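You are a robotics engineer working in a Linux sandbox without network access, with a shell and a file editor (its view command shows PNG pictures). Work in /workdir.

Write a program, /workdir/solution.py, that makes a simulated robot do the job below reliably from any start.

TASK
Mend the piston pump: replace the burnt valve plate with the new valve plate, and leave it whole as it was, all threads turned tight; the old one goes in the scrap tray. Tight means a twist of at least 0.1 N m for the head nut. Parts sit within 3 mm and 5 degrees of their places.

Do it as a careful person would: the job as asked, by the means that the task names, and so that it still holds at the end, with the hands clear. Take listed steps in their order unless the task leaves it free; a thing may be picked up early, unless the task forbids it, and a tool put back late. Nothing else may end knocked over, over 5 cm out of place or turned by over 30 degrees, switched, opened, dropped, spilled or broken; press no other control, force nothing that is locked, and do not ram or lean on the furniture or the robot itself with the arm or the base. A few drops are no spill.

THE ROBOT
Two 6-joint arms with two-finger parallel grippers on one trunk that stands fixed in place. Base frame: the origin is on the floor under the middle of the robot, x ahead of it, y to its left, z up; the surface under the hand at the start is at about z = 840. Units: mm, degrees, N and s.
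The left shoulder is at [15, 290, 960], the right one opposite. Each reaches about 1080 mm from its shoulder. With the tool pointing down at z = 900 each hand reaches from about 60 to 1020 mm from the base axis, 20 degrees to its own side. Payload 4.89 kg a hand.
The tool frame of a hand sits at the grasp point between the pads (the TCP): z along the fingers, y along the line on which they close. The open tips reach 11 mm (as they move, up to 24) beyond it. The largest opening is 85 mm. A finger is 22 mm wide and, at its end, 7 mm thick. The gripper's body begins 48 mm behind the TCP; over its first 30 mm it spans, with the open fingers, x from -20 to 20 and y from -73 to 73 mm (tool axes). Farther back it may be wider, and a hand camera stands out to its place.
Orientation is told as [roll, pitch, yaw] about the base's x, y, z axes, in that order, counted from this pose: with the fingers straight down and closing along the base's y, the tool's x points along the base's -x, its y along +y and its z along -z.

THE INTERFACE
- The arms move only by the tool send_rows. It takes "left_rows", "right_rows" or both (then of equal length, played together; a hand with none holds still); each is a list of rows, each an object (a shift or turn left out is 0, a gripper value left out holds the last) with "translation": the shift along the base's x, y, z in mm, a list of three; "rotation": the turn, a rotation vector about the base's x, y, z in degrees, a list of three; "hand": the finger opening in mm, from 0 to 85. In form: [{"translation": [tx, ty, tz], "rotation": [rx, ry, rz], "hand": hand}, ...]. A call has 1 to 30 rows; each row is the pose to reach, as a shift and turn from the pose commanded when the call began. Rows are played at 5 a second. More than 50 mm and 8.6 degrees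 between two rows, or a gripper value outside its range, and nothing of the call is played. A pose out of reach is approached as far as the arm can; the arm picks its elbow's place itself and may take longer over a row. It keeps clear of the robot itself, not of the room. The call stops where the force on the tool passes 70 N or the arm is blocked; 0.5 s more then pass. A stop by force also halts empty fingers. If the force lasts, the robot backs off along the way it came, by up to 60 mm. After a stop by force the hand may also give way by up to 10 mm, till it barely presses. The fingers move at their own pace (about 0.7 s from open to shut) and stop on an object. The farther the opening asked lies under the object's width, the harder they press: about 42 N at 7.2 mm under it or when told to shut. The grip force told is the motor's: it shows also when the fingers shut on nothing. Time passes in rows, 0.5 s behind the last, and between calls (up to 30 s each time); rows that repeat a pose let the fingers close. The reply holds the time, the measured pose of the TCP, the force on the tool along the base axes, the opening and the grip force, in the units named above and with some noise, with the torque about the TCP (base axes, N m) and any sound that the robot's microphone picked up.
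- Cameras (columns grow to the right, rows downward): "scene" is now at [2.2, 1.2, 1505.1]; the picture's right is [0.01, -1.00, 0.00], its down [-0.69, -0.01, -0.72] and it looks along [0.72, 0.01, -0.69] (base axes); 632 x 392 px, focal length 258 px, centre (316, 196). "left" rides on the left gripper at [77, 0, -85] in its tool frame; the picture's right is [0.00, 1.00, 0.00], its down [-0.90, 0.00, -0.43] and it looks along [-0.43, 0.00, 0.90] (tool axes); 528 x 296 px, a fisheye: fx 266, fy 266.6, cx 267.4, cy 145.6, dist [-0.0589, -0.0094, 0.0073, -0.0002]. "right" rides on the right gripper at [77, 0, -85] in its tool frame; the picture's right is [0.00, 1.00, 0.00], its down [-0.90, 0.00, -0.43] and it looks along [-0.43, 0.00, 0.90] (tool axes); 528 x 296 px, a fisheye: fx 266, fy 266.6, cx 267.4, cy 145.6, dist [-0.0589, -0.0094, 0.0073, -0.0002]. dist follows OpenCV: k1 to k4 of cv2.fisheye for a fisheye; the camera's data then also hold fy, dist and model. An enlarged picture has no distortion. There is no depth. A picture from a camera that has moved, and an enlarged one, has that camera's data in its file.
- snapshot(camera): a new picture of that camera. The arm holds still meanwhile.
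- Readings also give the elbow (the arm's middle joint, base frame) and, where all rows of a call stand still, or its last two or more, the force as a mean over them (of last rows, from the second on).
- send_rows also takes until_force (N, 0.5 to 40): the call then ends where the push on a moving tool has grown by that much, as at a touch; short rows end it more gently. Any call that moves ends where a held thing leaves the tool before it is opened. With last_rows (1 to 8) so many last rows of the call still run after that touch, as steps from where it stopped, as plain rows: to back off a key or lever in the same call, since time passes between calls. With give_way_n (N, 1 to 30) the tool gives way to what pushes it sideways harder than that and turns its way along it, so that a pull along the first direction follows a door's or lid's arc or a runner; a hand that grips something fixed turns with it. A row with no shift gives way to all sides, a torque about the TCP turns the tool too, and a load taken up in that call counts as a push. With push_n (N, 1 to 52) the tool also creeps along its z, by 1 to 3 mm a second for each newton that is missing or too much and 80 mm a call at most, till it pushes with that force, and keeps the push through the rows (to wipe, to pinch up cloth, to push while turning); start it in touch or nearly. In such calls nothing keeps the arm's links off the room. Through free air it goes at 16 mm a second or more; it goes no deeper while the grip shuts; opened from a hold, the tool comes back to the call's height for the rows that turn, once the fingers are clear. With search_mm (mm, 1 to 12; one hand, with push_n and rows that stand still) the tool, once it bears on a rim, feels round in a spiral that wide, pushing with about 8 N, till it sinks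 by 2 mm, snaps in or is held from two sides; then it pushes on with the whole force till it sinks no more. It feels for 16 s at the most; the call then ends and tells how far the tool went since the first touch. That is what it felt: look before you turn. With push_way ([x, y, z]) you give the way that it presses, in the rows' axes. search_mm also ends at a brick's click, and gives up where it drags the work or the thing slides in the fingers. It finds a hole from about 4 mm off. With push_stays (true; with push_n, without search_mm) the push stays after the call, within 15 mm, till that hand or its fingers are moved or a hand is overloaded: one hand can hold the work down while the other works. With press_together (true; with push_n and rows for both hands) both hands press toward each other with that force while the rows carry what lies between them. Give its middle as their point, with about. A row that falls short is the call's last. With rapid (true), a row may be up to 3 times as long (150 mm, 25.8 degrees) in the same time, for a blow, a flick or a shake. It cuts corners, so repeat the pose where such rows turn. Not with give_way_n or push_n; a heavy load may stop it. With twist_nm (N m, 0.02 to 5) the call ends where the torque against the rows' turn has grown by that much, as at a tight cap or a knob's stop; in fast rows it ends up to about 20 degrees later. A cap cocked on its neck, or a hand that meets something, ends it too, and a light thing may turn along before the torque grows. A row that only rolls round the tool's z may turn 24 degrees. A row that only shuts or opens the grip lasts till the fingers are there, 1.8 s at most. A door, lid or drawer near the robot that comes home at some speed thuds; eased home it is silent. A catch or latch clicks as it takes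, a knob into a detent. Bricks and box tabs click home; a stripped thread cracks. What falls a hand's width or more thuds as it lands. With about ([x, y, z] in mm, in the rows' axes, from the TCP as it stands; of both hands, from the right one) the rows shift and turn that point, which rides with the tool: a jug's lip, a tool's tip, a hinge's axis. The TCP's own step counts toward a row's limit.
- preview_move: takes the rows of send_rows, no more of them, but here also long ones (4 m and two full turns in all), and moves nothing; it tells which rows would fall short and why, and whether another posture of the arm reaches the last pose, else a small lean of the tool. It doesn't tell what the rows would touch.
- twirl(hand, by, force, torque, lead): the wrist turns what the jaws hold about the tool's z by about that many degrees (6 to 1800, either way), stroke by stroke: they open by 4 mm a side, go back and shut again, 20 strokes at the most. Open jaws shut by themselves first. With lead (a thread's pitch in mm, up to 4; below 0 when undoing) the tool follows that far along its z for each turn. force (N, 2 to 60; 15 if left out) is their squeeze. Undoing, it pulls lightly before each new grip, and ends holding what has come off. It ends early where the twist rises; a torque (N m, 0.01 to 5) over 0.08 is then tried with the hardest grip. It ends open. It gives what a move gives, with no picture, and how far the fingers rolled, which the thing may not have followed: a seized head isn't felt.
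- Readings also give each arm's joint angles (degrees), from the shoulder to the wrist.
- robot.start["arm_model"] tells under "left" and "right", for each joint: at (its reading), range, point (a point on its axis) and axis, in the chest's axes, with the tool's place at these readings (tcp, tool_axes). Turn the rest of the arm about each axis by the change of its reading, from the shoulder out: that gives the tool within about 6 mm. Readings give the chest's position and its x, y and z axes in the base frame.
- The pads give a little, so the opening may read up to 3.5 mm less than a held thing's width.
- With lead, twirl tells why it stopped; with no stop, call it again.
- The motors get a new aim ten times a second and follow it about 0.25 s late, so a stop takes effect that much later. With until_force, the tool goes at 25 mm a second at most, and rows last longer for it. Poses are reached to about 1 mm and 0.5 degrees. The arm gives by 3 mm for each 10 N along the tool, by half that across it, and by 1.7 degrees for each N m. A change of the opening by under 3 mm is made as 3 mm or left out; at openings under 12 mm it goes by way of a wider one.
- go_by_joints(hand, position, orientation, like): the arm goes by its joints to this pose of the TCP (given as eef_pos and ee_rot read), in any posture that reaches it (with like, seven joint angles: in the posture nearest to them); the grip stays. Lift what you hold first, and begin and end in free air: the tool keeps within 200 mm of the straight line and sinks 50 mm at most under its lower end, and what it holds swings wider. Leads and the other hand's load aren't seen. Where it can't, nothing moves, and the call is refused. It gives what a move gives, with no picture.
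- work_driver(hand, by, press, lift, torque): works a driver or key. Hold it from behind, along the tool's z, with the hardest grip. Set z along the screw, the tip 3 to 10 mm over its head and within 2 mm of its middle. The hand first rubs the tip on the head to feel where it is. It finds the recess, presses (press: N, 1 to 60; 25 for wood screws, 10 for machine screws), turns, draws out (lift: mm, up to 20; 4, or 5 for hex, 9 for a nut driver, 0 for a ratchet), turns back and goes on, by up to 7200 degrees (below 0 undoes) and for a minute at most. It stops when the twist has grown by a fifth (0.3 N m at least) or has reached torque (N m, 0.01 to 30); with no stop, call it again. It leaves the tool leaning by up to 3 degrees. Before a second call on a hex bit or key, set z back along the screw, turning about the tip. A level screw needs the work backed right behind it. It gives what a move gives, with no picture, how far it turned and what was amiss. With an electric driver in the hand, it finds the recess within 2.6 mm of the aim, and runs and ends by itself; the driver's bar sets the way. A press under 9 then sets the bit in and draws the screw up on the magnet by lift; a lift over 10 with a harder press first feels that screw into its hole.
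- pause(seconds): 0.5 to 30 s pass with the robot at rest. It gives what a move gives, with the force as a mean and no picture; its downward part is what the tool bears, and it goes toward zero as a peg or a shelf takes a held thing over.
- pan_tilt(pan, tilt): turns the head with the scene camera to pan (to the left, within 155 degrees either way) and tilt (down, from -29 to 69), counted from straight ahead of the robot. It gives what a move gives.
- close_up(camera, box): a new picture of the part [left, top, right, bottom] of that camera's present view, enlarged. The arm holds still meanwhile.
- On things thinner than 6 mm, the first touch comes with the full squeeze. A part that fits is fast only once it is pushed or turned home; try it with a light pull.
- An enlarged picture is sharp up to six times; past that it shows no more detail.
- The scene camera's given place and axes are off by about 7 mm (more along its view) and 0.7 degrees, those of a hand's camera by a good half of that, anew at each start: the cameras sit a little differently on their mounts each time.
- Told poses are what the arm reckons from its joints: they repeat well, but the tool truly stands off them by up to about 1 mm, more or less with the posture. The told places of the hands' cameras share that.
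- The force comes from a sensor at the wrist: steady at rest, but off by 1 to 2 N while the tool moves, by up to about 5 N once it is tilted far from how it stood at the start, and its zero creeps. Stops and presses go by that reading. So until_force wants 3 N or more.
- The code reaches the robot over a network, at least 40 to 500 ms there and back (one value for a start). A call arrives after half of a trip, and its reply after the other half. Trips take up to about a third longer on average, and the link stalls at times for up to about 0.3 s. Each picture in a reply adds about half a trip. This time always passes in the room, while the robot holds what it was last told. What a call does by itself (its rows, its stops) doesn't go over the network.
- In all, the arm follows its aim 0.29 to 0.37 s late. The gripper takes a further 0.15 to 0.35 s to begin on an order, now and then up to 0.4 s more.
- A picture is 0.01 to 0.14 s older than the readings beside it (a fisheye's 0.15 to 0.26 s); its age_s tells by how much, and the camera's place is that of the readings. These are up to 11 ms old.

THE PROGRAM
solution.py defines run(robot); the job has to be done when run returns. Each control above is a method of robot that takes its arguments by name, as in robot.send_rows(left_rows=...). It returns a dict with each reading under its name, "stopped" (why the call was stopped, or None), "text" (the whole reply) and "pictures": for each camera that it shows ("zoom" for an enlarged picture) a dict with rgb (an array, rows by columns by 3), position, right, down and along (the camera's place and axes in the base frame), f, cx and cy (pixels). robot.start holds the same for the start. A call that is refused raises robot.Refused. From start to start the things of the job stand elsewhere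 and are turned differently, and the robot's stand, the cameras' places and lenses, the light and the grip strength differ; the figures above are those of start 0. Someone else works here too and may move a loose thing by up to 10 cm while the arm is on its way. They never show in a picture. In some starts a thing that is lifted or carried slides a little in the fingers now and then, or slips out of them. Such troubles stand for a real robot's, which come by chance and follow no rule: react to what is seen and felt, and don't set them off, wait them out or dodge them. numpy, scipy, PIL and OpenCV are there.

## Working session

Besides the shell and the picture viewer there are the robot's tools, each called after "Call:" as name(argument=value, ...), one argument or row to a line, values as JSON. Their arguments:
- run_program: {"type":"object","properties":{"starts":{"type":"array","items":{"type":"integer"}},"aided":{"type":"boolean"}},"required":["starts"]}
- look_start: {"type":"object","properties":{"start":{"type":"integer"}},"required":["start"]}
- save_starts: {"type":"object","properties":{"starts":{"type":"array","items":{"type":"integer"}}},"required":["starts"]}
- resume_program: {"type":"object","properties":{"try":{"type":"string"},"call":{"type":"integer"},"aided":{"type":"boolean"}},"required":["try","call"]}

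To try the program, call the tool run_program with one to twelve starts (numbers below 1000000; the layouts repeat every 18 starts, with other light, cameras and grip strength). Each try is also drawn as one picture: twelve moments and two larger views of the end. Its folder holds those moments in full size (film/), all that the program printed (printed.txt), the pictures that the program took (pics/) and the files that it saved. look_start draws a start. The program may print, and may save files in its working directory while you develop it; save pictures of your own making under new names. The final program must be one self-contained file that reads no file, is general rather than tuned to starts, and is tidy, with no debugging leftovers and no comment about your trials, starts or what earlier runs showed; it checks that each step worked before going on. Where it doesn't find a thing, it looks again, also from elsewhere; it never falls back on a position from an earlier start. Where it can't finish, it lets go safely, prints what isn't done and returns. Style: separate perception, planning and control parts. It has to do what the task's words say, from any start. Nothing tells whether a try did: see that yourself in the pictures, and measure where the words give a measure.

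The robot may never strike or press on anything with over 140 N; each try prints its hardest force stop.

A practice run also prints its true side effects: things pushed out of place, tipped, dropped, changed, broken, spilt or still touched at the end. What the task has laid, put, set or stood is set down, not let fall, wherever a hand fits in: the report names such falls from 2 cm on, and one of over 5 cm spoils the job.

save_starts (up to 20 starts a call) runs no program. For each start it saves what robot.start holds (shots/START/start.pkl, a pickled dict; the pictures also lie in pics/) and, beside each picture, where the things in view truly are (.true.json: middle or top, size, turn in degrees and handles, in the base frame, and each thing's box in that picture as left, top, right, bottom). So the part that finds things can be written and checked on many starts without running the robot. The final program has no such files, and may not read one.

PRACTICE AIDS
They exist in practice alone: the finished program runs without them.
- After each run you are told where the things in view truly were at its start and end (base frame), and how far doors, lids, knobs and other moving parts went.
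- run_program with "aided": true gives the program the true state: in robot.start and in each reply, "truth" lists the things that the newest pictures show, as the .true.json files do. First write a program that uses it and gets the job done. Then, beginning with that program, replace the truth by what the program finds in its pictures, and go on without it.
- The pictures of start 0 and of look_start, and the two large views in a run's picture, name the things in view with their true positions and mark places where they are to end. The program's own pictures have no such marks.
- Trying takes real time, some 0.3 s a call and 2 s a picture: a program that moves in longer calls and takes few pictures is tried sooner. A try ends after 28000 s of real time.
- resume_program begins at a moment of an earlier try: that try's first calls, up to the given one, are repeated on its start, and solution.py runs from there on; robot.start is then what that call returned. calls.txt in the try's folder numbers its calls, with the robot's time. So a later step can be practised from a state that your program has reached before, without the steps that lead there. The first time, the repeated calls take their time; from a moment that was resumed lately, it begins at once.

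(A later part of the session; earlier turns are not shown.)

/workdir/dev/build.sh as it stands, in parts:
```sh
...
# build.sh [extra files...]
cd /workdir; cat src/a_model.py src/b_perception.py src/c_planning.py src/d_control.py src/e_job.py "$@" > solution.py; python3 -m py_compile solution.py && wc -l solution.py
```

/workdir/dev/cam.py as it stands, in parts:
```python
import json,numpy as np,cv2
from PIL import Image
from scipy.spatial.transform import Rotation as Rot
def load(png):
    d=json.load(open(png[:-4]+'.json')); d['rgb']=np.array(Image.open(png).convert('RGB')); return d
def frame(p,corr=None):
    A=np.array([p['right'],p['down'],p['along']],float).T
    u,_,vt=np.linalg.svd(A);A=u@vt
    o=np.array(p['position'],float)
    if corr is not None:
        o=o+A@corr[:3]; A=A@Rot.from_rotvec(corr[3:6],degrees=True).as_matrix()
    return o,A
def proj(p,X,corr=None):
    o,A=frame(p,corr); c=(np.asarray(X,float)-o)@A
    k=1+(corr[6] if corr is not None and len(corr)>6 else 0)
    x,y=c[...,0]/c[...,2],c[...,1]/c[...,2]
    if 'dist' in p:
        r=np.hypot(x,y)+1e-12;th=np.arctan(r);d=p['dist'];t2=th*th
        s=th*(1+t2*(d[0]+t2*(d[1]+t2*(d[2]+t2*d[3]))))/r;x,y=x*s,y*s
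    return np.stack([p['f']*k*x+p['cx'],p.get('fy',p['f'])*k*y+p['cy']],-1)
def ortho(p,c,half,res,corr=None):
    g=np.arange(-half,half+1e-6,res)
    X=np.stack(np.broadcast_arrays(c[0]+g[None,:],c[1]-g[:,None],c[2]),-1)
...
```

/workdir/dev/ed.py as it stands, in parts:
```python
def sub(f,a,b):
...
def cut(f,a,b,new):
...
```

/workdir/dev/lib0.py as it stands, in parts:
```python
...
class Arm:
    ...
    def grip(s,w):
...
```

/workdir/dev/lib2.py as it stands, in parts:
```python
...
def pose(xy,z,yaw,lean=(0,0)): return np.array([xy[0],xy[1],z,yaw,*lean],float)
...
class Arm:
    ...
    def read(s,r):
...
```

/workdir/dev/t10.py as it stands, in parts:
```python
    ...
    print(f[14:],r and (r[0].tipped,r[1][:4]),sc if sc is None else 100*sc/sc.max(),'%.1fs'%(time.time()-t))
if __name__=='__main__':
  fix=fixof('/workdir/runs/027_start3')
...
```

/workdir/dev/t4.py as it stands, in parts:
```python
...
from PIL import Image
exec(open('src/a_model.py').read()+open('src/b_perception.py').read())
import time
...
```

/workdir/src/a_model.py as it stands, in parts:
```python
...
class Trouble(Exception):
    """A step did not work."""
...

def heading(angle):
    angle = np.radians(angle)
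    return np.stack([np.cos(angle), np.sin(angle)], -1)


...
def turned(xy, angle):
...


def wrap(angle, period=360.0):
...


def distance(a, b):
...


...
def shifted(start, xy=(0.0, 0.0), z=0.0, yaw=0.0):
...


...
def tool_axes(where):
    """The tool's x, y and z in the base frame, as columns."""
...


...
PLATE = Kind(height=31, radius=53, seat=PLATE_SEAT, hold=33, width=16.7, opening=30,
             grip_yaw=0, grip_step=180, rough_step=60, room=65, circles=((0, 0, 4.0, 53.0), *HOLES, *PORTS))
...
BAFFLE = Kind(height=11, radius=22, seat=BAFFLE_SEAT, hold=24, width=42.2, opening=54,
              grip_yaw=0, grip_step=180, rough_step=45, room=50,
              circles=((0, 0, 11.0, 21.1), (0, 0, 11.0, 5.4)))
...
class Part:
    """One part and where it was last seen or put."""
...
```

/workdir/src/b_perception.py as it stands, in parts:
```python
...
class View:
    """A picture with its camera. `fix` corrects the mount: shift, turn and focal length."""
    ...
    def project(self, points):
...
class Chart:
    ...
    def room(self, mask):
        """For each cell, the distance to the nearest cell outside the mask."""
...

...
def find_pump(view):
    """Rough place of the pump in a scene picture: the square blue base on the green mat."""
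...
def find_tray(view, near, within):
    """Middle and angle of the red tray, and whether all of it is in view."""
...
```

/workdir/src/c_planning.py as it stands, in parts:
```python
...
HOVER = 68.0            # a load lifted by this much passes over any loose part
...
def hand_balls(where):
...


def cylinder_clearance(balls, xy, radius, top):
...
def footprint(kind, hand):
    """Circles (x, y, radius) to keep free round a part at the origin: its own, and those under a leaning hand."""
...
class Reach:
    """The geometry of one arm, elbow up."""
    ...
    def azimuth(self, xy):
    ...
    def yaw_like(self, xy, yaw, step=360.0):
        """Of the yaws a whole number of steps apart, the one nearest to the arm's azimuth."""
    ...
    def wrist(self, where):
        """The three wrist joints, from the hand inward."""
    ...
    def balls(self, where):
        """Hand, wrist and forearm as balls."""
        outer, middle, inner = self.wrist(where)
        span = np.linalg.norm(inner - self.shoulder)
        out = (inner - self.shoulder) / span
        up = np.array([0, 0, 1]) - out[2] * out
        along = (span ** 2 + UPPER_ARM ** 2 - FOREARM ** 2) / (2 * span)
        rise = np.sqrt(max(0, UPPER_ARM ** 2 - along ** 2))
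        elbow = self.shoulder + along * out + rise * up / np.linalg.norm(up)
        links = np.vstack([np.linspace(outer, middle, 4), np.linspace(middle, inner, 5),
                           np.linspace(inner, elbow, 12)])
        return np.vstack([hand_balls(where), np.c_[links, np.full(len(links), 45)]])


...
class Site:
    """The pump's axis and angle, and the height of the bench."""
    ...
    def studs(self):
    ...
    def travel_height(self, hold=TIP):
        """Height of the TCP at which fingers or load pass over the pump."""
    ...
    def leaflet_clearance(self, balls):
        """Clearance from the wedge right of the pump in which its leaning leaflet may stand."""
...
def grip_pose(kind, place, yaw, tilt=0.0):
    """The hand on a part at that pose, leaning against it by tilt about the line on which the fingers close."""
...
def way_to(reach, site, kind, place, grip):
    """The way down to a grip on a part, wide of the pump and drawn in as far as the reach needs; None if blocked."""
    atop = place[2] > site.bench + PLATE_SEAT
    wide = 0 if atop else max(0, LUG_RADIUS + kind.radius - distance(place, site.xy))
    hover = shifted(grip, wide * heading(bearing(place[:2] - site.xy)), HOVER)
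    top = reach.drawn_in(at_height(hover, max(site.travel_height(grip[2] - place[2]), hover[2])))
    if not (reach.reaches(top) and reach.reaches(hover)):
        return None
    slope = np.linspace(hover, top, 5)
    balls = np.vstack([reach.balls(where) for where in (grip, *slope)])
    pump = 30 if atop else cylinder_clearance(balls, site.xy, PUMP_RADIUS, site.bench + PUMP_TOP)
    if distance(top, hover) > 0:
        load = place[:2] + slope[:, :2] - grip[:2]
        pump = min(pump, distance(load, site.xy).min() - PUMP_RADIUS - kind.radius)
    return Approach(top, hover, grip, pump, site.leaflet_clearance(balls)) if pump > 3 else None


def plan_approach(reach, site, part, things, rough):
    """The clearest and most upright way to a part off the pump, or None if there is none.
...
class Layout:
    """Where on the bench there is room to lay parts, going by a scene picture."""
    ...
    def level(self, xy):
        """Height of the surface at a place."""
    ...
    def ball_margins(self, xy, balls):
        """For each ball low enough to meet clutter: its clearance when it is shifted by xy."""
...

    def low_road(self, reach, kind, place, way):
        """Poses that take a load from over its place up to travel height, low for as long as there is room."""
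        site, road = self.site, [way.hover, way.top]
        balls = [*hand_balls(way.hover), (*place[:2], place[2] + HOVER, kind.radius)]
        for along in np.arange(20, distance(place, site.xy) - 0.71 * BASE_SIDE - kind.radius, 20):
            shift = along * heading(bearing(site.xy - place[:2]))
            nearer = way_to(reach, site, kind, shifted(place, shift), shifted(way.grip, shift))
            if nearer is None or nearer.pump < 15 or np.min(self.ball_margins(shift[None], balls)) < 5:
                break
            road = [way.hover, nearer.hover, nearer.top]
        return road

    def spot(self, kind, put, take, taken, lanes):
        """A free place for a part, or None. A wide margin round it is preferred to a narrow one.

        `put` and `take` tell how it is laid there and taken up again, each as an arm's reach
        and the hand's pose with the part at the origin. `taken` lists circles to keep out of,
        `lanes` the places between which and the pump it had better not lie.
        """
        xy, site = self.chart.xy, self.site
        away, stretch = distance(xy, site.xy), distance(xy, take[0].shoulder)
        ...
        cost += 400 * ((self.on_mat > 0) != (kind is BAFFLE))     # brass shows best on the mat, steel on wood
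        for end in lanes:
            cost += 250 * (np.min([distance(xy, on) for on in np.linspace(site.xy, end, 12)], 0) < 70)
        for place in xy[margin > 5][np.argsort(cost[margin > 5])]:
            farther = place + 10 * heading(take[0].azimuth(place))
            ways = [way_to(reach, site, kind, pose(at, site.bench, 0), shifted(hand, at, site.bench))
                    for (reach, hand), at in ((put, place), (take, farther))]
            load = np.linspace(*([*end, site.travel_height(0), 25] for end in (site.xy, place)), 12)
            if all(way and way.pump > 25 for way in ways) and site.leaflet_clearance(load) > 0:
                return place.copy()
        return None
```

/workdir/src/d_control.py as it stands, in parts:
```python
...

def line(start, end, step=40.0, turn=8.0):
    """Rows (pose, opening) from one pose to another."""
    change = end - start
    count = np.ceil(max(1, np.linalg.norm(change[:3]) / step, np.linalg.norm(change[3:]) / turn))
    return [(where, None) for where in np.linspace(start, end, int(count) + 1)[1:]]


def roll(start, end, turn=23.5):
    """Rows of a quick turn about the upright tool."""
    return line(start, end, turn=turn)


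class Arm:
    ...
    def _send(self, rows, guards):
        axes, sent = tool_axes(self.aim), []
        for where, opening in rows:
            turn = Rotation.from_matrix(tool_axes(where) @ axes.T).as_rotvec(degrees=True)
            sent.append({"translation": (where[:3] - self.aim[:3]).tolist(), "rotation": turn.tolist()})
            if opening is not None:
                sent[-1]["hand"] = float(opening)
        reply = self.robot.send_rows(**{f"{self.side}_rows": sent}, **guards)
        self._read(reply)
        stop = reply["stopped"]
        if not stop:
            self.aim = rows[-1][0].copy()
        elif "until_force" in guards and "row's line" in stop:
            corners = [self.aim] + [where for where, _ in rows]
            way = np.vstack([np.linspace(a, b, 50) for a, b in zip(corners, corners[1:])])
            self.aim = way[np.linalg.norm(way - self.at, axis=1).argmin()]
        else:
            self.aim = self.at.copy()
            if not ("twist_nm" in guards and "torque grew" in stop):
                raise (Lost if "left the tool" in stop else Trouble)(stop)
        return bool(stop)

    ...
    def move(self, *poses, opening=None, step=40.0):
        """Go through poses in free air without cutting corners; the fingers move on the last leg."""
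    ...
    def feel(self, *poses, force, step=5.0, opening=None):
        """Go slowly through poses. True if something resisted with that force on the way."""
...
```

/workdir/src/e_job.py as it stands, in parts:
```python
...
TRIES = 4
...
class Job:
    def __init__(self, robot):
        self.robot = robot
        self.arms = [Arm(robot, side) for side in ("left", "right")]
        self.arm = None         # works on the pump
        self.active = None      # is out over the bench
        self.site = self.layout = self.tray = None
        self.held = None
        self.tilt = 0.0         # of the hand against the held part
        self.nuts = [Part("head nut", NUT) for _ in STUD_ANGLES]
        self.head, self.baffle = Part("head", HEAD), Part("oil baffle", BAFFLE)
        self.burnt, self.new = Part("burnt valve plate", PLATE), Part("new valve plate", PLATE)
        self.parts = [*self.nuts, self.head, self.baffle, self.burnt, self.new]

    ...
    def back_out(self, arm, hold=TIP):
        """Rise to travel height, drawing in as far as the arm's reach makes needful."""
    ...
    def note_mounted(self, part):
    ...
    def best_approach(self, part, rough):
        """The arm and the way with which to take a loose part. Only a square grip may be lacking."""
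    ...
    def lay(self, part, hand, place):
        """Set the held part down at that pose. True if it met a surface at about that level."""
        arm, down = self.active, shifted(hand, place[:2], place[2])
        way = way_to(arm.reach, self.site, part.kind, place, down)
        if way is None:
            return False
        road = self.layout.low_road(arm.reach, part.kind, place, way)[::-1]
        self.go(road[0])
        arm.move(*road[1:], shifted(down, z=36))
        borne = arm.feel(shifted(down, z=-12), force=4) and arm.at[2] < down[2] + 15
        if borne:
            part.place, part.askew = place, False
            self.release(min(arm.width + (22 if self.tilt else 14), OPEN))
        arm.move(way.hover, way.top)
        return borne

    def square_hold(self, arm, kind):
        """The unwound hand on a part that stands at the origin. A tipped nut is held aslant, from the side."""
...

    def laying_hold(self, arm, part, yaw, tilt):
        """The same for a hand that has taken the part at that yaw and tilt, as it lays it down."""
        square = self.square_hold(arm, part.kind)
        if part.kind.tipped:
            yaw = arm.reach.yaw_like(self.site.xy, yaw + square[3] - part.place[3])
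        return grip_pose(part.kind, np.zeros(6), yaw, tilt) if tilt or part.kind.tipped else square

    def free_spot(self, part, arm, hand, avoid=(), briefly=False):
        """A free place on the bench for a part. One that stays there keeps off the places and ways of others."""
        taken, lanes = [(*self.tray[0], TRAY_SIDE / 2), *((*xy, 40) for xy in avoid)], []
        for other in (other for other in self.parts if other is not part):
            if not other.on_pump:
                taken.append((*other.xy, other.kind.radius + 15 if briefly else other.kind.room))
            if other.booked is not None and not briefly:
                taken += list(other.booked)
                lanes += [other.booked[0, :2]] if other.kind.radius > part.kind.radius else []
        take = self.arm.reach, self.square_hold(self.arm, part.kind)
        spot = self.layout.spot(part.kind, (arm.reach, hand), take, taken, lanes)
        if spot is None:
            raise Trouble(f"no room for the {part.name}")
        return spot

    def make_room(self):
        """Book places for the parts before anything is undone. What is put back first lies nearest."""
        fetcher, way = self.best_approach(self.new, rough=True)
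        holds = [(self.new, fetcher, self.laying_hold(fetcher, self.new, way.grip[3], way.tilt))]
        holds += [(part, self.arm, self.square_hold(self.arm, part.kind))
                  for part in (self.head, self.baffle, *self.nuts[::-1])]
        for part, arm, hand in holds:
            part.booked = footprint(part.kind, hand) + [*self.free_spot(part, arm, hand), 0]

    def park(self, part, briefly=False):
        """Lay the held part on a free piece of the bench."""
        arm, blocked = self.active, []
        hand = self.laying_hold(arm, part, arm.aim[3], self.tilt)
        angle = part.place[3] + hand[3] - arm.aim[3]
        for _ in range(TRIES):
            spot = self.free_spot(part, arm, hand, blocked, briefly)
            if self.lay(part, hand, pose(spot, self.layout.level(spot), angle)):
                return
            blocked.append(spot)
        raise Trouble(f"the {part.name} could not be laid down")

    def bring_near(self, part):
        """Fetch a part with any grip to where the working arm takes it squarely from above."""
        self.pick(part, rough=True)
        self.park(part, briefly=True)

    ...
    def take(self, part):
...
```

View /workdir/pics/a.png

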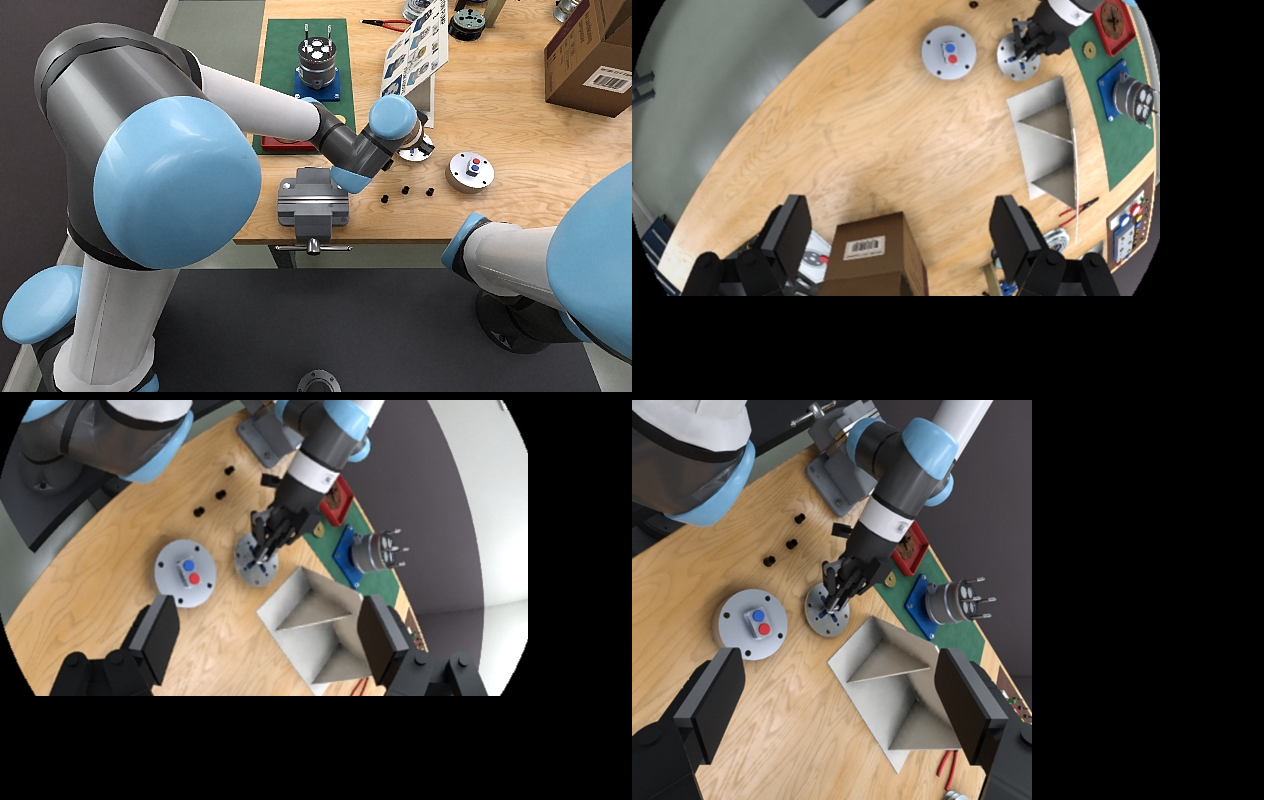

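```bash
cd /workdir; cat > dev/t12.py <<'E'
import sys,glob,pickle,json;sys.path.insert(0,'dev')
from cam import load
from PIL import Image
exec(''.join(open(f'src/{n}.py').read() for n in ('a_model','b_perception','c_planning')))
st=pickle.load(open('shots/11/start.pkl','rb'))
R=Reach('left',st)
w=pose((471,-246.6),884,-44,38.1*heading(-44-90))
o,m,i=R.wrist(w);print(o,m,i)
ims=[]
for f in ('174_scene','178_zoom'):
    p=load(f'runs/038_start11/pics/{f}.png');v=View(p);k=3 if 'scene' in f else 1.5
    im=cv2.resize(np.array(p['rgb']).astype(np.uint8),None,fx=k,fy=k,interpolation=cv2.INTER_CUBIC)
    def dot(P,c):
        cv2.circle(im,tuple((v.project(P)*k).astype(int).tolist()),3,c,-1)
    for P in (o,m,i): dot(P,(255,0,0))
    u=(m-o)/100;w2=(i-m)/134;a=-tool_axes(w)[:,2]
    for d in (20,40,60,80): dot(m+u*d,(255,255,0));dot(i+w2*d,(0,255,0));dot(o+a*d,(255,0,255))
    ims.append(im[150:800,650:1400] if 'scene' in f else im[:650,:750])
print([x.shape for x in ims])
Image.fromarray(np.hstack(ims)).save('pics/a.png')
E
python3 dev/t12.py
```

```text
[ 363.5862519  -142.8717492  1074.43827531] [ 312.47518843  -82.84894819 1012.9165511 ] [ 414.4981166    4.026377  1012.9165511]
[(650, 750, 3), (650, 750, 3)]
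```

View /workdir/pics/a.png

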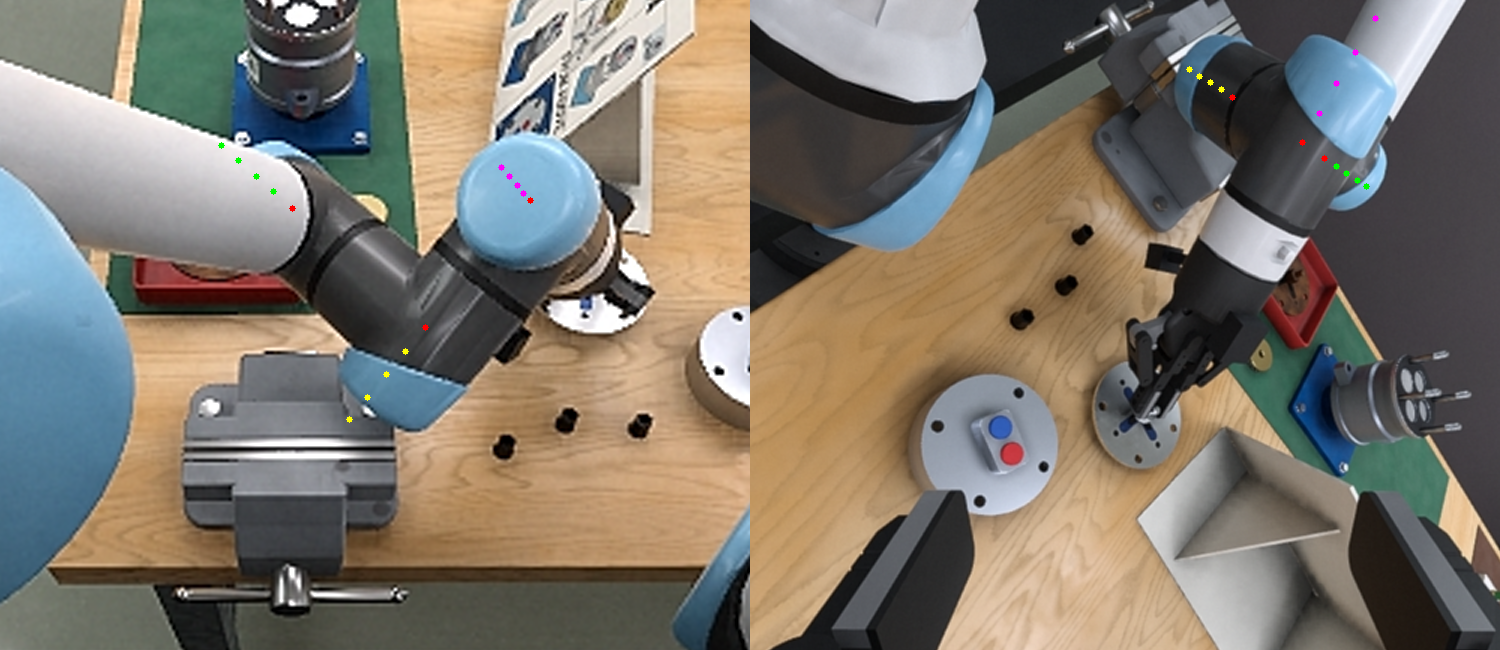

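```bash
cd /workdir; cp -r src dev/src_ctx5; python3 - <<'E'
import sys; sys.path.insert(0,'/workdir/dev')
from ed import *
print(open('dev/ed.py').read())
E
python3 - <<'E'
import json,glob
import numpy as np
for s in range(18):
    T={t['name']:t for f in glob.glob(f'/workdir/shots/{s}/pics/*.true.json') for t in json.load(open(f))['things']}
    print(s,T['pad head']['centre'][:2],T.get('valve plate',{}).get('centre'),T.get('valve plate',{}).get('yaw'),[ (k,v.get('centre'),v.get('yaw'),v.get('size')) for k,v in T.items() if 'leaflet' in k])
E
```

```text
def sub(f,a,b):
    f='/workdir/src/'+f if not f.startswith('dev') else '/workdir/'+f
    s=open(f).read();assert s.count(a)==1,(f,a,s.count(a));open(f,'w').write(s.replace(a,b))
def cut(f,a,b,new):
    f='/workdir/src/'+f
    s=open(f).read();i=s.index(a);j=s.index(b,i) if b else len(s);open(f,'w').write(s[:i]+new+s[j:])

0 [725.0, -100.0] [935.0, -65.0, 857.0] -164.0 [('piston pump leaflet', [760.0, -375.0, 947.0], 178.0, [310.0, 163.0, 213.0])]
1 [725.0, 0.0] [892.0, 67.0, 857.0] 78.0 []
2 [725.0, 0.0] [896.0, -18.0, 857.0] 178.0 [('piston pump leaflet', [752.0, -272.0, 947.0], -160.0, [310.0, 163.0, 213.0])]
3 [725.0, -100.0] [941.0, -49.0, 857.0] 92.0 []
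4 [725.0, -100.0] [908.0, -38.0, 857.0] 76.0 []
5 [725.0, -100.0] [903.0, -63.0, 857.0] -22.0 []
6 [725.0, -100.0] [911.0, -34.0, 857.0] -131.0 [('piston pump leaflet', [726.0, -353.0, 947.0], 179.0, [310.0, 163.0, 213.0])]
7 [725.0, -100.0] [900.0, -37.0, 857.0] -90.0 []
8 [775.0, -100.0] [787.0, 34.0, 857.0] -3.0 []
9 [725.0, -100.0] [946.0, -32.0, 857.0] 99.0 []
10 [725.0, 0.0] None None []
11 [725.0, 0.0] [928.0, 6.0, 857.0] -104.0 []
12 [725.0, -100.0] [985.0, -28.0, 857.0] -62.0 [('piston pump leaflet', [731.0, -360.0, 947.0], -156.0, [310.0, 163.0, 213.0])]
13 [795.0, 230.0] [989.0, 527.0, 857.0] -106.0 []
14 [725.0, 0.0] [888.0, 60.0, 857.0] -161.0 []
15 [725.0, -100.0] [915.0, -70.0, 857.0] 136.0 []
16 [725.0, -100.0] [923.0, -19.0, 857.0] -177.0 []
17 [725.0, 0.0] [960.0, 68.0, 857.0] 142.0 []
```

```bash
cd /workdir; python3 - <<'E'
import sys; sys.path.insert(0,'/workdir/dev')
from ed import *
sub('c_planning.py','''        """Hand, wrist and forearm as balls."""
        outer, middle, inner = self.wrist(where)
''','''        """Wrist and forearm as balls. The wrist's housings stand out beyond its joints."""
        outer, middle, inner = self.wrist(where)
''')
sub('c_planning.py','''        links = np.vstack([np.linspace(outer, middle, 4), np.linspace(middle, inner, 5),
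                           np.linspace(inner, elbow, 12)])
        return np.vstack([hand_balls(where), np.c_[links, np.full(len(links), 45)]])
''','''        links = np.vstack([np.linspace(outer, 1.45 * middle - 0.45 * outer, 5),
                           np.linspace(middle, 1.3 * inner - 0.3 * middle, 6), np.linspace(inner, elbow, 12)])
        return np.c_[links, np.full(len(links), 45)]
''')
sub('c_planning.py','''    balls = np.vstack([reach.balls(where) for where in (grip, *slope)])''','''    balls = np.vstack([shape(where) for where in (grip, *slope) for shape in (hand_balls, reach.balls)])''')
sub('c_planning.py','''            if all(way and way.pump > 25 for way in ways) and site.leaflet_clearance(load) > 0:
                return place.copy()
''','''            if (all(way and way.pump > 25 for way in ways) and site.leaflet_clearance(load) > 0
                    and self.is_clear([*put[0].balls(ways[0].grip), *take[0].balls(ways[1].grip)])):
                return place.copy()
''')
sub('c_planning.py','''    def low_road(self''','''    def is_clear(self, balls):
        return all(margin > 5 for margin in self.ball_margins(np.zeros((1, 2)), balls))

    def low_road(self''')
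sub('c_planning.py','''        balls = [*hand_balls(way.hover), (*place[:2], place[2] + HOVER, kind.radius)]
''','')
sub('c_planning.py','''            if nearer is None or nearer.pump < 15 or np.min(self.ball_margins(shift[None], balls)) < 5:
                break
''','''            load = (*(place[:2] + shift), place[2] + HOVER, kind.radius)
            if not (nearer and nearer.pump > 15
                    and self.is_clear([load, *hand_balls(nearer.hover), *reach.balls(nearer.hover)])):
                break
''')
E
cat > dev/t13.py <<'E'
import sys,glob,pickle,json,time;sys.path.insert(0,'dev')
from cam import load
exec(''.join(open(f'src/{n}.py').read() for n in ('a_model','b_perception','c_planning')))
st=pickle.load(open('shots/0/start.pkl','rb'))
R={s:Reach(s,st) for s in ('left','right')}
for s in range(18):
    p=load(f'shots/{s}/pics/000_scene.png');v=View(p)
    T={t['name']:t for f in glob.glob(f'shots/{s}/pics/*.true.json') for t in json.load(open(f))['things']}
    C=np.array(T['pad head']['centre'][:2],float);a=wrap(T['pad head']['yaw']-180)
    pl=T.get('valve plate',{'centre':[885,11],'yaw':-58})
    seen=find_pump(v);tr=find_tray(v,seen,300);site=Site(C,a,840);tray=(tr[0]+C-seen,tr[1])
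    L=Layout(v,seen,site,tray);arm=R['left' if C[1]>-50 else 'right']
    new=Part('',PLATE,pose(pl['centre'],842,pl['yaw']))
    ws=[(w.merit+4*(R[n] is arm),n,w) for n in R for w in [plan_approach(R[n],site,new,[(tray[0],90,870)],True)] if w];_,n,w=max(ws,key=lambda x:x[0])
    taken=[(*tray[0],75)];out=[];r=R[n]
    for turn in (0,-45,45,-90,90,-135,135) if w.tilt else (0,):
        t0=time.time()
        hand=grip_pose(PLATE,np.zeros(6),w.grip[3]+turn,w.tilt)
        xy=L.spot(PLATE,(r,hand),(arm,pose((0,0),33,arm.azimuth(C))),taken,[])
        out.append((turn,None if xy is None else turned(xy-C,-a).round().astype(int).tolist(),round(time.time()-t0,1)))
    print(s,[(x[1][0],round(x[2].grip[3]),round(x[2].tilt),round(x[2].pump),round(x[2].leaflet),round(x[0])) for x in ws],n[0],out)
E
python3 dev/t13.py
```

```text
0 [('l', -44, 25, 45, 119, 32), ('r', 16, 12, 4, 38, 14)] l [(0, None, 12.2), (-45, [-190, -195], 0.1), (45, [-370, -295], 4.5), (-90, [-245, -255], 0.5), (90, [-190, -195], 0.1), (-135, [-280, -190], 0.1), (135, [-315, -170], 0.5)]
1 [('l', -42, 5, 31, 136, 42), ('r', 78, 40, 20, -71, -23)] l [(0, [-185, -225], 0.2), (-45, [-195, -195], 0.1), (45, [-185, -195], 0.1), (-90, [-190, -195], 0.1), (90, [-185, -195], 0.1), (-135, [-240, -195], 0.1), (135, [-195, -195], 0.1)]
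2 [('l', -62, 32, 19, 90, 23), ('r', 58, 15, 24, -7, 21)] l [(0, [-320, -350], 2.6), (-45, [-200, -220], 0.1), (45, [-270, -275], 1.1), (-90, [-225, -200], 0.1), (90, [-250, -235], 0.5), (-135, [-315, -170], 0.1), (135, [-200, -200], 0.1)]
3 [('l', -28, 25, 34, 123, 32)] l [(0, [-130, -220], 0.1), (-45, [-145, -210], 0.1), (45, [-330, -250], 3.7), (-90, [-205, -245], 0.6), (90, [-265, -195], 0.7), (-135, [-220, -195], 0.1), (135, [-325, -160], 1.2)]
4 [('l', -44, 18, 42, 138, 34), ('r', 76, 15, 16, 28, 25)] l [(0, [-400, -280], 6.6), (-45, [-430, -395], 13.2), (45, [-140, -225], 5.0), (-90, [-155, -195], 0.1), (90, [-175, -200], 0.1), (-135, [-235, -200], 0.1), (135, [-285, -190], 0.7)]
5 [('l', -82, 30, 31, 148, 30), ('r', -22, 10, 16, 53, 26)] l [(0, None, 13.0), (-45, [-245, -270], 0.5), (45, None, 15.1), (-90, [-295, -185], 0.1), (90, [-330, -265], 3.7), (-135, [-385, -180], 2.4), (135, [-245, -195], 0.2)]
6 [('l', -71, 22, 50, 161, 32), ('r', 49, 10, 17, 36, 27)] l [(0, None, 8.7), (-45, [-250, -305], 0.8), (45, None, 9.3), (-90, [-295, -190], 0.1), (90, [-295, -270], 1.3), (-135, [-305, -180], 0.1), (135, [-265, -195], 0.1)]
7 [('l', -30, 15, 39, 131, 35), ('r', 90, 20, 17, 17, 24)] l [(0, [-380, -370], 12.7), (-45, [-420, -400], 14.0), (45, [-160, -210], 0.1), (-90, [-170, -210], 0.1), (90, [-200, -195], 0.1), (-135, [-230, -195], 0.1), (135, [-270, -190], 0.5)]
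8 [('l', -63, 2, 32, 200, 38), ('r', -123, -5, 15, 116, 25)] l [(0, [-250, -195], 0.1), (-45, [-260, -195], 0.1), (45, [-250, -195], 0.1), (-90, [-265, -195], 0.1), (90, [-250, -195], 0.1), (-135, [-295, -185], 0.1), (135, [-260, -195], 0.1)]
9 [('l', -21, 22, 38, 133, 33)] l [(0, [-365, -320], 6.4), (-45, [-405, -365], 8.3), (45, [-190, -210], 0.2), (-90, [-215, -275], 0.8), (90, [-265, -190], 0.4), (-135, [-215, -195], 0.1), (135, [-315, -170], 0.7)]
10 [('l', -58, 15, 16, 104, 25), ('r', 62, 15, 13, -6, 10)] l [(0, [-170, -190], 0.1), (-45, [-165, -195], 0.1), (45, [-160, -190], 0.1), (-90, [-150, -190], 0.1), (90, [-150, -190], 0.1), (-135, [-195, -190], 0.1), (135, [-150, -190], 0.1)]
11 [('l', -44, 40, 32, 98, 31), ('r', 76, 28, 43, -29, 11)] l [(0, [-270, -330], 1.4), (-45, [-390, -390], 2.4), (45, None, 3.1), (-90, [-275, -205], 0.1), (90, [-230, -205], 0.1), (-135, [-365, -160], 0.1), (135, [-285, -190], 0.1)]
12 [('l', -62, 40, 119, 166, 27)] l [(0, None, 8.1), (-45, [-250, -280], 0.5), (45, None, 7.8), (-90, [-255, -190], 0.1), (90, None, 6.3), (-135, [-380, -175], 0.1), (135, [-385, -160], 5.0)]
13 [('l', 14, 10, 151, 138, 41)] l [(0, None, 1.4), (-45, None, 1.2), (45, [-209, -202], 0.1), (-90, [-216, -202], 0.1), (90, [-293, -187], 0.1), (-135, [-286, -194], 0.1), (135, [216, 81], 0.4)]
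14 [('l', -41, 8, 33, 131, 41), ('r', 79, 38, 20, -60, -18)] l [(0, [-230, -250], 0.3), (-45, [-240, -260], 0.5), (45, [-205, -225], 0.1), (-90, [-230, -200], 0.1), (90, [-205, -200], 0.1), (-135, [-265, -195], 0.1), (135, [-215, -200], 0.1)]
15 [('l', -44, 22, 35, 114, 33), ('r', 76, 12, 18, 22, 27)] l [(0, None, 12.9), (-45, None, 11.9), (45, None, 12.6), (-90, [-230, -245], 0.2), (90, [-185, -195], 0.1), (-135, [-265, -190], 0.1), (135, [-300, -175], 0.5)]
16 [('l', -57, 20, 67, 163, 33)] l [(0, [-390, -280], 6.2), (-45, [-425, -410], 11.2), (45, [-160, -215], 0.2), (-90, [-170, -200], 0.1), (90, [-135, -200], 0.1), (-135, [-270, -195], 0.3), (135, [-285, -195], 1.0)]
17 [('l', -38, 18, 49, 140, 38)] l [(0, [-330, -375], 3.0), (-45, None, 2.8), (45, [-300, -320], 1.4), (-90, [-270, -325], 1.4), (90, [-240, -200], 0.1), (-135, [-315, -205], 0.1), (135, [-255, -200], 0.1)]
```

```bash
cd /workdir; python3 - <<'E'
import sys; sys.path.insert(0,'/workdir/dev')
from ed import *
cut('c_planning.py','    def spot(self','# =====','''    def costs(self, kind, put, take, taken, lanes):
        """For each cell, how poor a place it is for a part; infinite where there is no room. See spot."""
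        xy, site = self.chart.xy, self.site
        away, stretch = distance(xy, site.xy), distance(xy, take[0].shoulder)
        margins = [self.room - kind.room + 10, self.headroom - 65, away - 135, 900 - stretch,
                   np.maximum(self.on_mat, self.off_mat - 10) - kind.radius - 5]
        for _, hand in (put, take):
            margins += self.ball_margins(xy, hand_balls(shifted(hand, z=site.bench)))
            margins += [distance(xy + own[:2], other) - own[2] - other[2] + 10
                        for own, other in product(footprint(kind, hand), taken)]
        margin = np.min(margins, 0)
        cost = away + 20 * np.maximum(25 - margin, 0) + 3 * np.maximum(stretch - 800, 0)
        cost += 400 * ((self.on_mat > 0) != (kind is BAFFLE))     # brass shows best on the mat, steel on wood
        for end in lanes:
            cost += 250 * (np.min([distance(xy, on) for on in np.linspace(site.xy, end, 12)], 0) < 70)
        return np.where(margin > 5, cost, np.inf)

    def admits(self, kind, xy, reach, hand):
        """Whether an arm gets down to a part at that place, well clear of pump and clutter."""
        way = way_to(reach, self.site, kind, pose(xy, self.site.bench, 0), shifted(hand, xy, self.site.bench))
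        return way is not None and way.pump > 25 and self.is_clear(reach.balls(way.grip))

    def spot(self, kind, puts, take, taken, lanes):
        """A free place for a part and the hand's pose for laying it there, or None.

        `puts` are the ways in which it may be laid down and `take` the one in which it is taken up
        again, each as an arm's reach and the hand's pose with the part at the origin. `taken` lists
        circles to keep out of, `lanes` the places between which and the pump it had better not lie.
        """
        site, cells = self.site, self.chart.xy.reshape(-1, 2)
        costs = np.ravel([self.costs(kind, put, take, taken, lanes) for put in puts])
        for index in np.argsort(costs, kind="stable")[:np.isfinite(costs).sum()]:
            put, place = puts[index // len(cells)], cells[index % len(cells)]
            farther = place + 10 * heading(take[0].azimuth(place))
            load = np.linspace(*([*end, site.travel_height(0), 25] for end in (site.xy, place)), 12)
            if site.leaflet_clearance(load) > 0 and self.admits(kind, place, *put) and self.admits(kind, farther, *take):
                return place.copy(), put[1]
        return None


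''') if False else None
s=open('/workdir/src/c_planning.py').read()
print(repr(s[-200:]))
E
```

```text
'ys) and site.leaflet_clearance(load) > 0\n                    and self.is_clear([*put[0].balls(ways[0].grip), *take[0].balls(ways[1].grip)])):\n                return place.copy()\n        return None\n\n\n'
```

```bash
cd /workdir; python3 - <<'E'
import sys; sys.path.insert(0,'/workdir/dev')
from ed import *
cut('c_planning.py','    def spot(self',None,'''    def costs(self, kind, put, take, taken, lanes):
        """For each cell, how poor a place it is for a part; infinite where there is no room. See spot."""
        xy, site = self.chart.xy, self.site
        away, stretch = distance(xy, site.xy), distance(xy, take[0].shoulder)
        margins = [self.room - kind.room + 10, self.headroom - 65, away - 135, 900 - stretch,
                   np.maximum(self.on_mat, self.off_mat - 10) - kind.radius - 5]
        for _, hand in (put, take):
            margins += self.ball_margins(xy, hand_balls(shifted(hand, z=site.bench)))
            margins += [distance(xy + own[:2], other) - own[2] - other[2] + 10
                        for own, other in product(footprint(kind, hand), taken)]
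        margin = np.min(margins, 0)
        cost = away + 20 * np.maximum(25 - margin, 0) + 3 * np.maximum(stretch - 800, 0)
        cost += 400 * ((self.on_mat > 0) != (kind is BAFFLE))     # brass shows best on the mat, steel on wood
        for end in lanes:
            cost += 250 * (np.min([distance(xy, on) for on in np.linspace(site.xy, end, 12)], 0) < 70)
        return np.where(margin > 5, cost, np.inf)

    def admits(self, kind, xy, reach, hand):
        """Whether an arm gets down to a part at that place, well clear of pump and clutter."""
        way = way_to(reach, self.site, kind, pose(xy, self.site.bench, 0), shifted(hand, xy, self.site.bench))
        return way is not None and way.pump > 25 and self.is_clear(reach.balls(way.grip))

    def spot(self, kind, puts, take, taken, lanes):
        """A free place for a part and the hand's pose for laying it there, or None.

        `puts` are the ways in which it may be laid down and `take` the one in which it is taken up
        again, each as an arm's reach and the hand's pose with the part at the origin. `taken` lists
        circles to keep out of, `lanes` the places between which and the pump it had better not lie.
        """
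        site, cells = self.site, self.chart.xy.reshape(-1, 2)
        costs = np.ravel([self.costs(kind, put, take, taken, lanes) for put in puts])
        for index in np.argsort(costs, kind="stable")[:np.isfinite(costs).sum()]:
            put, place = puts[index // len(cells)], cells[index % len(cells)]
            farther = place + 10 * heading(take[0].azimuth(place))
            load = np.linspace(*([*end, site.travel_height(0), 25] for end in (site.xy, place)), 12)
            if site.leaflet_clearance(load) > 0 and self.admits(kind, place, *put) and self.admits(kind, farther, *take):
                return place.copy(), put[1]
        return None


''')
sub('a_model.py','''def heading(angle):''','''class Blocked(Trouble):
    """The arm has met something."""


def heading(angle):''')
sub('d_control.py','''else Trouble)(stop)''','''else Blocked)(stop)''')
cut('d_control.py','def line(','def roll(','''def line(start, end, step=40.0, turn=7.5):
    """Rows (pose, opening) from one pose to another. A lean turns along with the yaw."""
    start, end = (np.r_[where[:4], turned(where[4:], -where[3])] for where in (start, end))
    change = end - start
    count = np.ceil(max(1, np.linalg.norm(change[:3]) / step, np.linalg.norm(change[3:]) / turn))
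    return [(np.r_[where[:4], turned(where[4:], where[3])], None) for where in np.linspace(start, end, int(count) + 1)[1:]]


''')
sub('e_job.py','''        self.tilt = 0.0         # of the hand against the held part
''','''        self.tilt = 0.0         # of the hand against the held part
        self.blocked = []       # places at which a part could not be laid down
''')
sub('e_job.py','''        arm.move(*road[1:], shifted(down, z=36))
        borne = arm.feel(shifted(down, z=-12), force=4) and arm.at[2] < down[2] + 15
''','''        try:
            arm.move(*road[1:], shifted(down, z=36))
            borne = arm.feel(shifted(down, z=-12), force=4) and arm.at[2] < down[2] + 15
        except Blocked:
            self.back_out(arm, part.kind.hold)
            return False
''')
cut('e_job.py','    def laying_hold(','        for other in (other for','''    def laying_holds(self, arm, part, yaw, tilt):
        """The same for a hand that has taken the part at that yaw and tilt: the ways to lay it down."""
        square = self.square_hold(arm, part.kind)
        if part.kind.tipped:
            yaws = [arm.reach.yaw_like(self.site.xy, yaw + square[3] - part.place[3])]
        else:
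            yaws = yaw + np.array([0, -45, 45, -90, 90]) if tilt else [square[3]]
        return [grip_pose(part.kind, np.zeros(6), one, tilt) for one in yaws]

    def free_spot(self, part, arm, hands, briefly=False):
        """A free place for a part and the hold for it. One that stays there keeps off the places and ways of others."""
        taken, lanes = [(*self.tray[0], TRAY_SIDE / 2), *((*xy, 40) for xy in self.blocked)], []
''')
sub('e_job.py','''self.layout.spot(part.kind, (arm.reach, hand), take, taken, lanes)''','''self.layout.spot(part.kind, [(arm.reach, hand) for hand in hands], take, taken, lanes)''')
cut('e_job.py','        holds = [(self.new, fetcher','    def bring_near','''        holds = [(self.new, fetcher, self.laying_holds(fetcher, self.new, way.grip[3], way.tilt))]
        holds += [(part, self.arm, [self.square_hold(self.arm, part.kind)])
                  for part in (self.head, self.baffle, *self.nuts[::-1])]
        for part, arm, hands in holds:
            spot, hand = self.free_spot(part, arm, hands)
            part.booked = footprint(part.kind, hand) + [*spot, 0]

    def park(self, part, briefly=False):
        """Lay the held part on a free piece of the bench."""
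        arm, yaw = self.active, self.active.aim[3]
        for _ in range(TRIES):
            spot, hand = self.free_spot(part, arm, self.laying_holds(arm, part, yaw, self.tilt), briefly)
            if self.lay(part, hand, pose(spot, self.layout.level(spot), part.place[3] + hand[3] - yaw)):
                return
            self.blocked.append(spot)
        raise Trouble(f"the {part.name} could not be laid down")

''')
sub('e_job.py','''            hand = self.laying_hold(arm, part, arm.aim[3], self.tilt)
            if self.lay(part, hand, pose(self.tray''','''            hand = self.laying_holds(arm, part, arm.aim[3], self.tilt)[0]
            if self.lay(part, hand, pose(self.tray''')
E
cat > dev/t14.py <<'E'
# offline: whole booking on all layouts, with the plate where it is or moved; checks the carrying path
import sys,glob,pickle,json,time;sys.path.insert(0,'dev')
from cam import load
exec(''.join(open(f'src/{n}.py').read() for n in ('a_model','b_perception','c_planning','d_control','e_job')))
class Rb: start=pickle.load(open('shots/0/start.pkl','rb'))
def setup(s,dxy=(0,0),dyaw=0):
    p=load(f'shots/{s}/pics/000_scene.png');v=View(p)
    T={t['name']:t for f in glob.glob(f'shots/{s}/pics/*.true.json') for t in json.load(open(f))['things']}
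    C=np.array(T['pad head']['centre'][:2],float);a=wrap(T['pad head']['yaw']-180)
    pl=T.get('valve plate',{'centre':[885,11],'yaw':-58})
    seen=find_pump(v);tr=find_tray(v,seen,300);j=Job(Rb);j.site=Site(C,a,840);j.tray=(tr[0]+C-seen,tr[1])
    j.layout=Layout(v,seen,j.site,j.tray);j.arm=j.arms[0 if C[1]>-50 else 1]
    for A in j.arms: A.fix=np.zeros(7)
    for part,home in zip(j.parts,j.site.studs()+[C]*4): part.home=home;j.note_mounted(part)
    j.new.on_pump=False;j.new.place=pose(np.add(pl['centre'][:2],dxy),842,pl['yaw']+dyaw)
    return j
def vice(j,balls):
    u,v=turned(balls[:,:2]-j.site.xy,-j.site.angle).T
    return (np.linalg.norm(np.maximum([abs(u+460)-85,abs(v-10)-80,balls[:,2]-955],0),axis=0)-balls[:,3]).min()
def report(j):
    t0=time.time();loc=lambda xy: turned(xy[:2]-j.site.xy,-j.site.angle).round().astype(int).tolist()
    try: j.make_room()
    except Trouble as e: return str(e)
    f,w=j.best_approach(j.new,True);r=f.reach
    for p in (*j.nuts,j.head,j.baffle):
        xy,_=j.free_spot(p,j.arm,[j.square_hold(j.arm,p.kind)]);p.on_pump=False;p.place=pose(xy,840,0)
    xy,hand=j.free_spot(j.new,f,j.laying_holds(f,j.new,w.grip[3],w.tilt),True)
    P=pose(xy,840,0);w2=way_to(r,j.site,PLATE,P,shifted(hand,xy,840));road=j.layout.low_road(r,PLATE,P,w2)[::-1]
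    r0=j.layout.low_road(r,PLATE,j.new.place,w)
    rows=[x for a,b in zip([r0[-1],*road],[*road,w2.grip]) for x,_ in line(a,b)]
    over=max(np.linalg.norm(r.wrist(x)[2]-r.shoulder)-817 for x in rows)
    B=np.vstack([sh(x) for x in rows for sh in (hand_balls,r.balls)])
    return (f.side[0],'yaw',round(w.grip[3]),'tilt',round(w.tilt),'pump',round(w.pump),'->',round(hand[3]),loc(xy),'over',round(over),'vice',round(vice(j,B)),'leaf',round(j.site.leaflet_clearance(B)),'pump',round(cylinder_clearance(B,j.site.xy,62,1015)),[loc(p.place) for p in (j.head,j.baffle,*j.nuts)],round(time.time()-t0))
if __name__=='__main__':
    for s in range(18): print(s,*report(setup(s)),flush=True)
E
python3 dev/t14.py
```

```text
0 l yaw -44 tilt 25 pump 45 -> -89 [-190, -195] over -29 vice 79 leaf -41 pump 25 [[-350, -185], [-260, -305], [-380, -365], [-415, -285], [-315, -375], [-350, -305]] 3
1 l yaw -42 tilt 5 pump 31 -> 3 [-185, -195] over -25 vice 120 leaf -29 pump 63 [[-345, -160], [-150, -55], [-375, -330], [-395, -270], [-330, -280], [-270, -255]] 3
2 l yaw -62 tilt 32 pump 19 -> -107 [-200, -220] over -55 vice 93 leaf -41 pump 42 [[-355, -170], [90, 135], [-410, -275], [-115, -150], [-345, -300], [-285, -280]] 3
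3 l yaw -28 tilt 25 pump 34 -> -73 [-145, -210] over -22 vice 84 leaf -44 pump 27 [[-305, -180], [-270, -325], [-310, -405], [-355, -355], [-405, -245], [-355, -290]] 3
4 l yaw -44 tilt 18 pump 42 -> -134 [-155, -195] over -13 vice 180 leaf -72 pump 30 [[-315, -170], [-170, -60], [-360, -280], [-270, -350], [-295, -290], [-235, -265]] 3
5 l yaw -82 tilt 30 pump 31 -> -172 [-295, -185] over -11 vice 98 leaf -28 pump 60 [[-270, -345], [-215, -50], [-390, -325], [-425, -240], [-365, -265], [-400, -180]] 4
6 l yaw -71 tilt 22 pump 50 -> -161 [-290, -195] over -6 vice 96 leaf -18 pump 62 [[-270, -350], [-215, -55], [-385, -325], [-390, -175], [-360, -430], [-375, -260]] 4
7 l yaw -30 tilt 15 pump 39 -> 15 [-160, -210] over -13 vice 111 leaf -40 pump 63 [[-315, -170], [-145, -55], [-370, -280], [-270, -345], [-305, -290], [-245, -270]] 3
8 l yaw -63 tilt 2 pump 32 -> -63 [-250, -195] over -18 vice 71 leaf 13 pump 41 [[-410, -180], [-185, -55], [-370, -295], [-285, -345], [-305, -285], [-240, -300]] 3
9 l yaw -21 tilt 22 pump 38 -> 24 [-190, -210] over -25 vice 101 leaf -32 pump 62 [[-395, -175], [-145, -55], [-310, -395], [-355, -295], [-300, -330], [-240, -305]] 3
10 l yaw -58 tilt 15 pump 16 -> -148 [-150, -190] over -14 vice 191 leaf -75 pump 17 [[-310, -170], [-220, -40], [-430, -160], [-360, -280], [-295, -290], [-230, -260]] 3
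11 l yaw -44 tilt 40 pump 32 -> 46 [-230, -205] over -63 vice 119 leaf -16 pump 49 [[-410, -165], [-175, -60], [-335, -370], [-270, -350], [-395, -350], [-390, -285]] 3
12 l yaw -62 tilt 40 pump 119 -> -152 [-255, -190] over -18 vice 122 leaf -20 pump 42 [[-270, -350], [-190, -55], [-380, -395], [-380, -300], [-340, -250], [-360, -175]] 3
13 l yaw 14 tilt 10 pump 151 -> 59 [-205, -205] over -16 vice 131 leaf -17 pump 63 [[191, 92], [-177, -71], [-131, -145], [-311, -219], [-290, 134], [-293, -159]] 3
14 l yaw -41 tilt 8 pump 33 -> 49 [-205, -200] over -24 vice 130 leaf -25 pump 63 [[-365, -165], [-170, -60], [-415, -275], [-240, -300], [-350, -285], [-290, -260]] 3
15 l yaw -44 tilt 22 pump 35 -> 46 [-185, -195] over -10 vice 125 leaf -29 pump 62 [[-340, -175], [-155, -60], [-385, -285], [-330, -370], [-325, -310], [-270, -350]] 4
16 l yaw -57 tilt 20 pump 67 -> 33 [-135, -200] over -7 vice 122 leaf -66 pump 62 [[-295, -190], [-215, -55], [-365, -290], [-415, -185], [-305, -310], [-240, -300]] 3
17 l yaw -38 tilt 18 pump 49 -> 52 [-240, -200] over -35 vice 119 leaf -9 pump 63 [[-400, -175], [-170, -50], [-330, -345], [-240, -305], [-365, -290], [-300, -285]] 3
```

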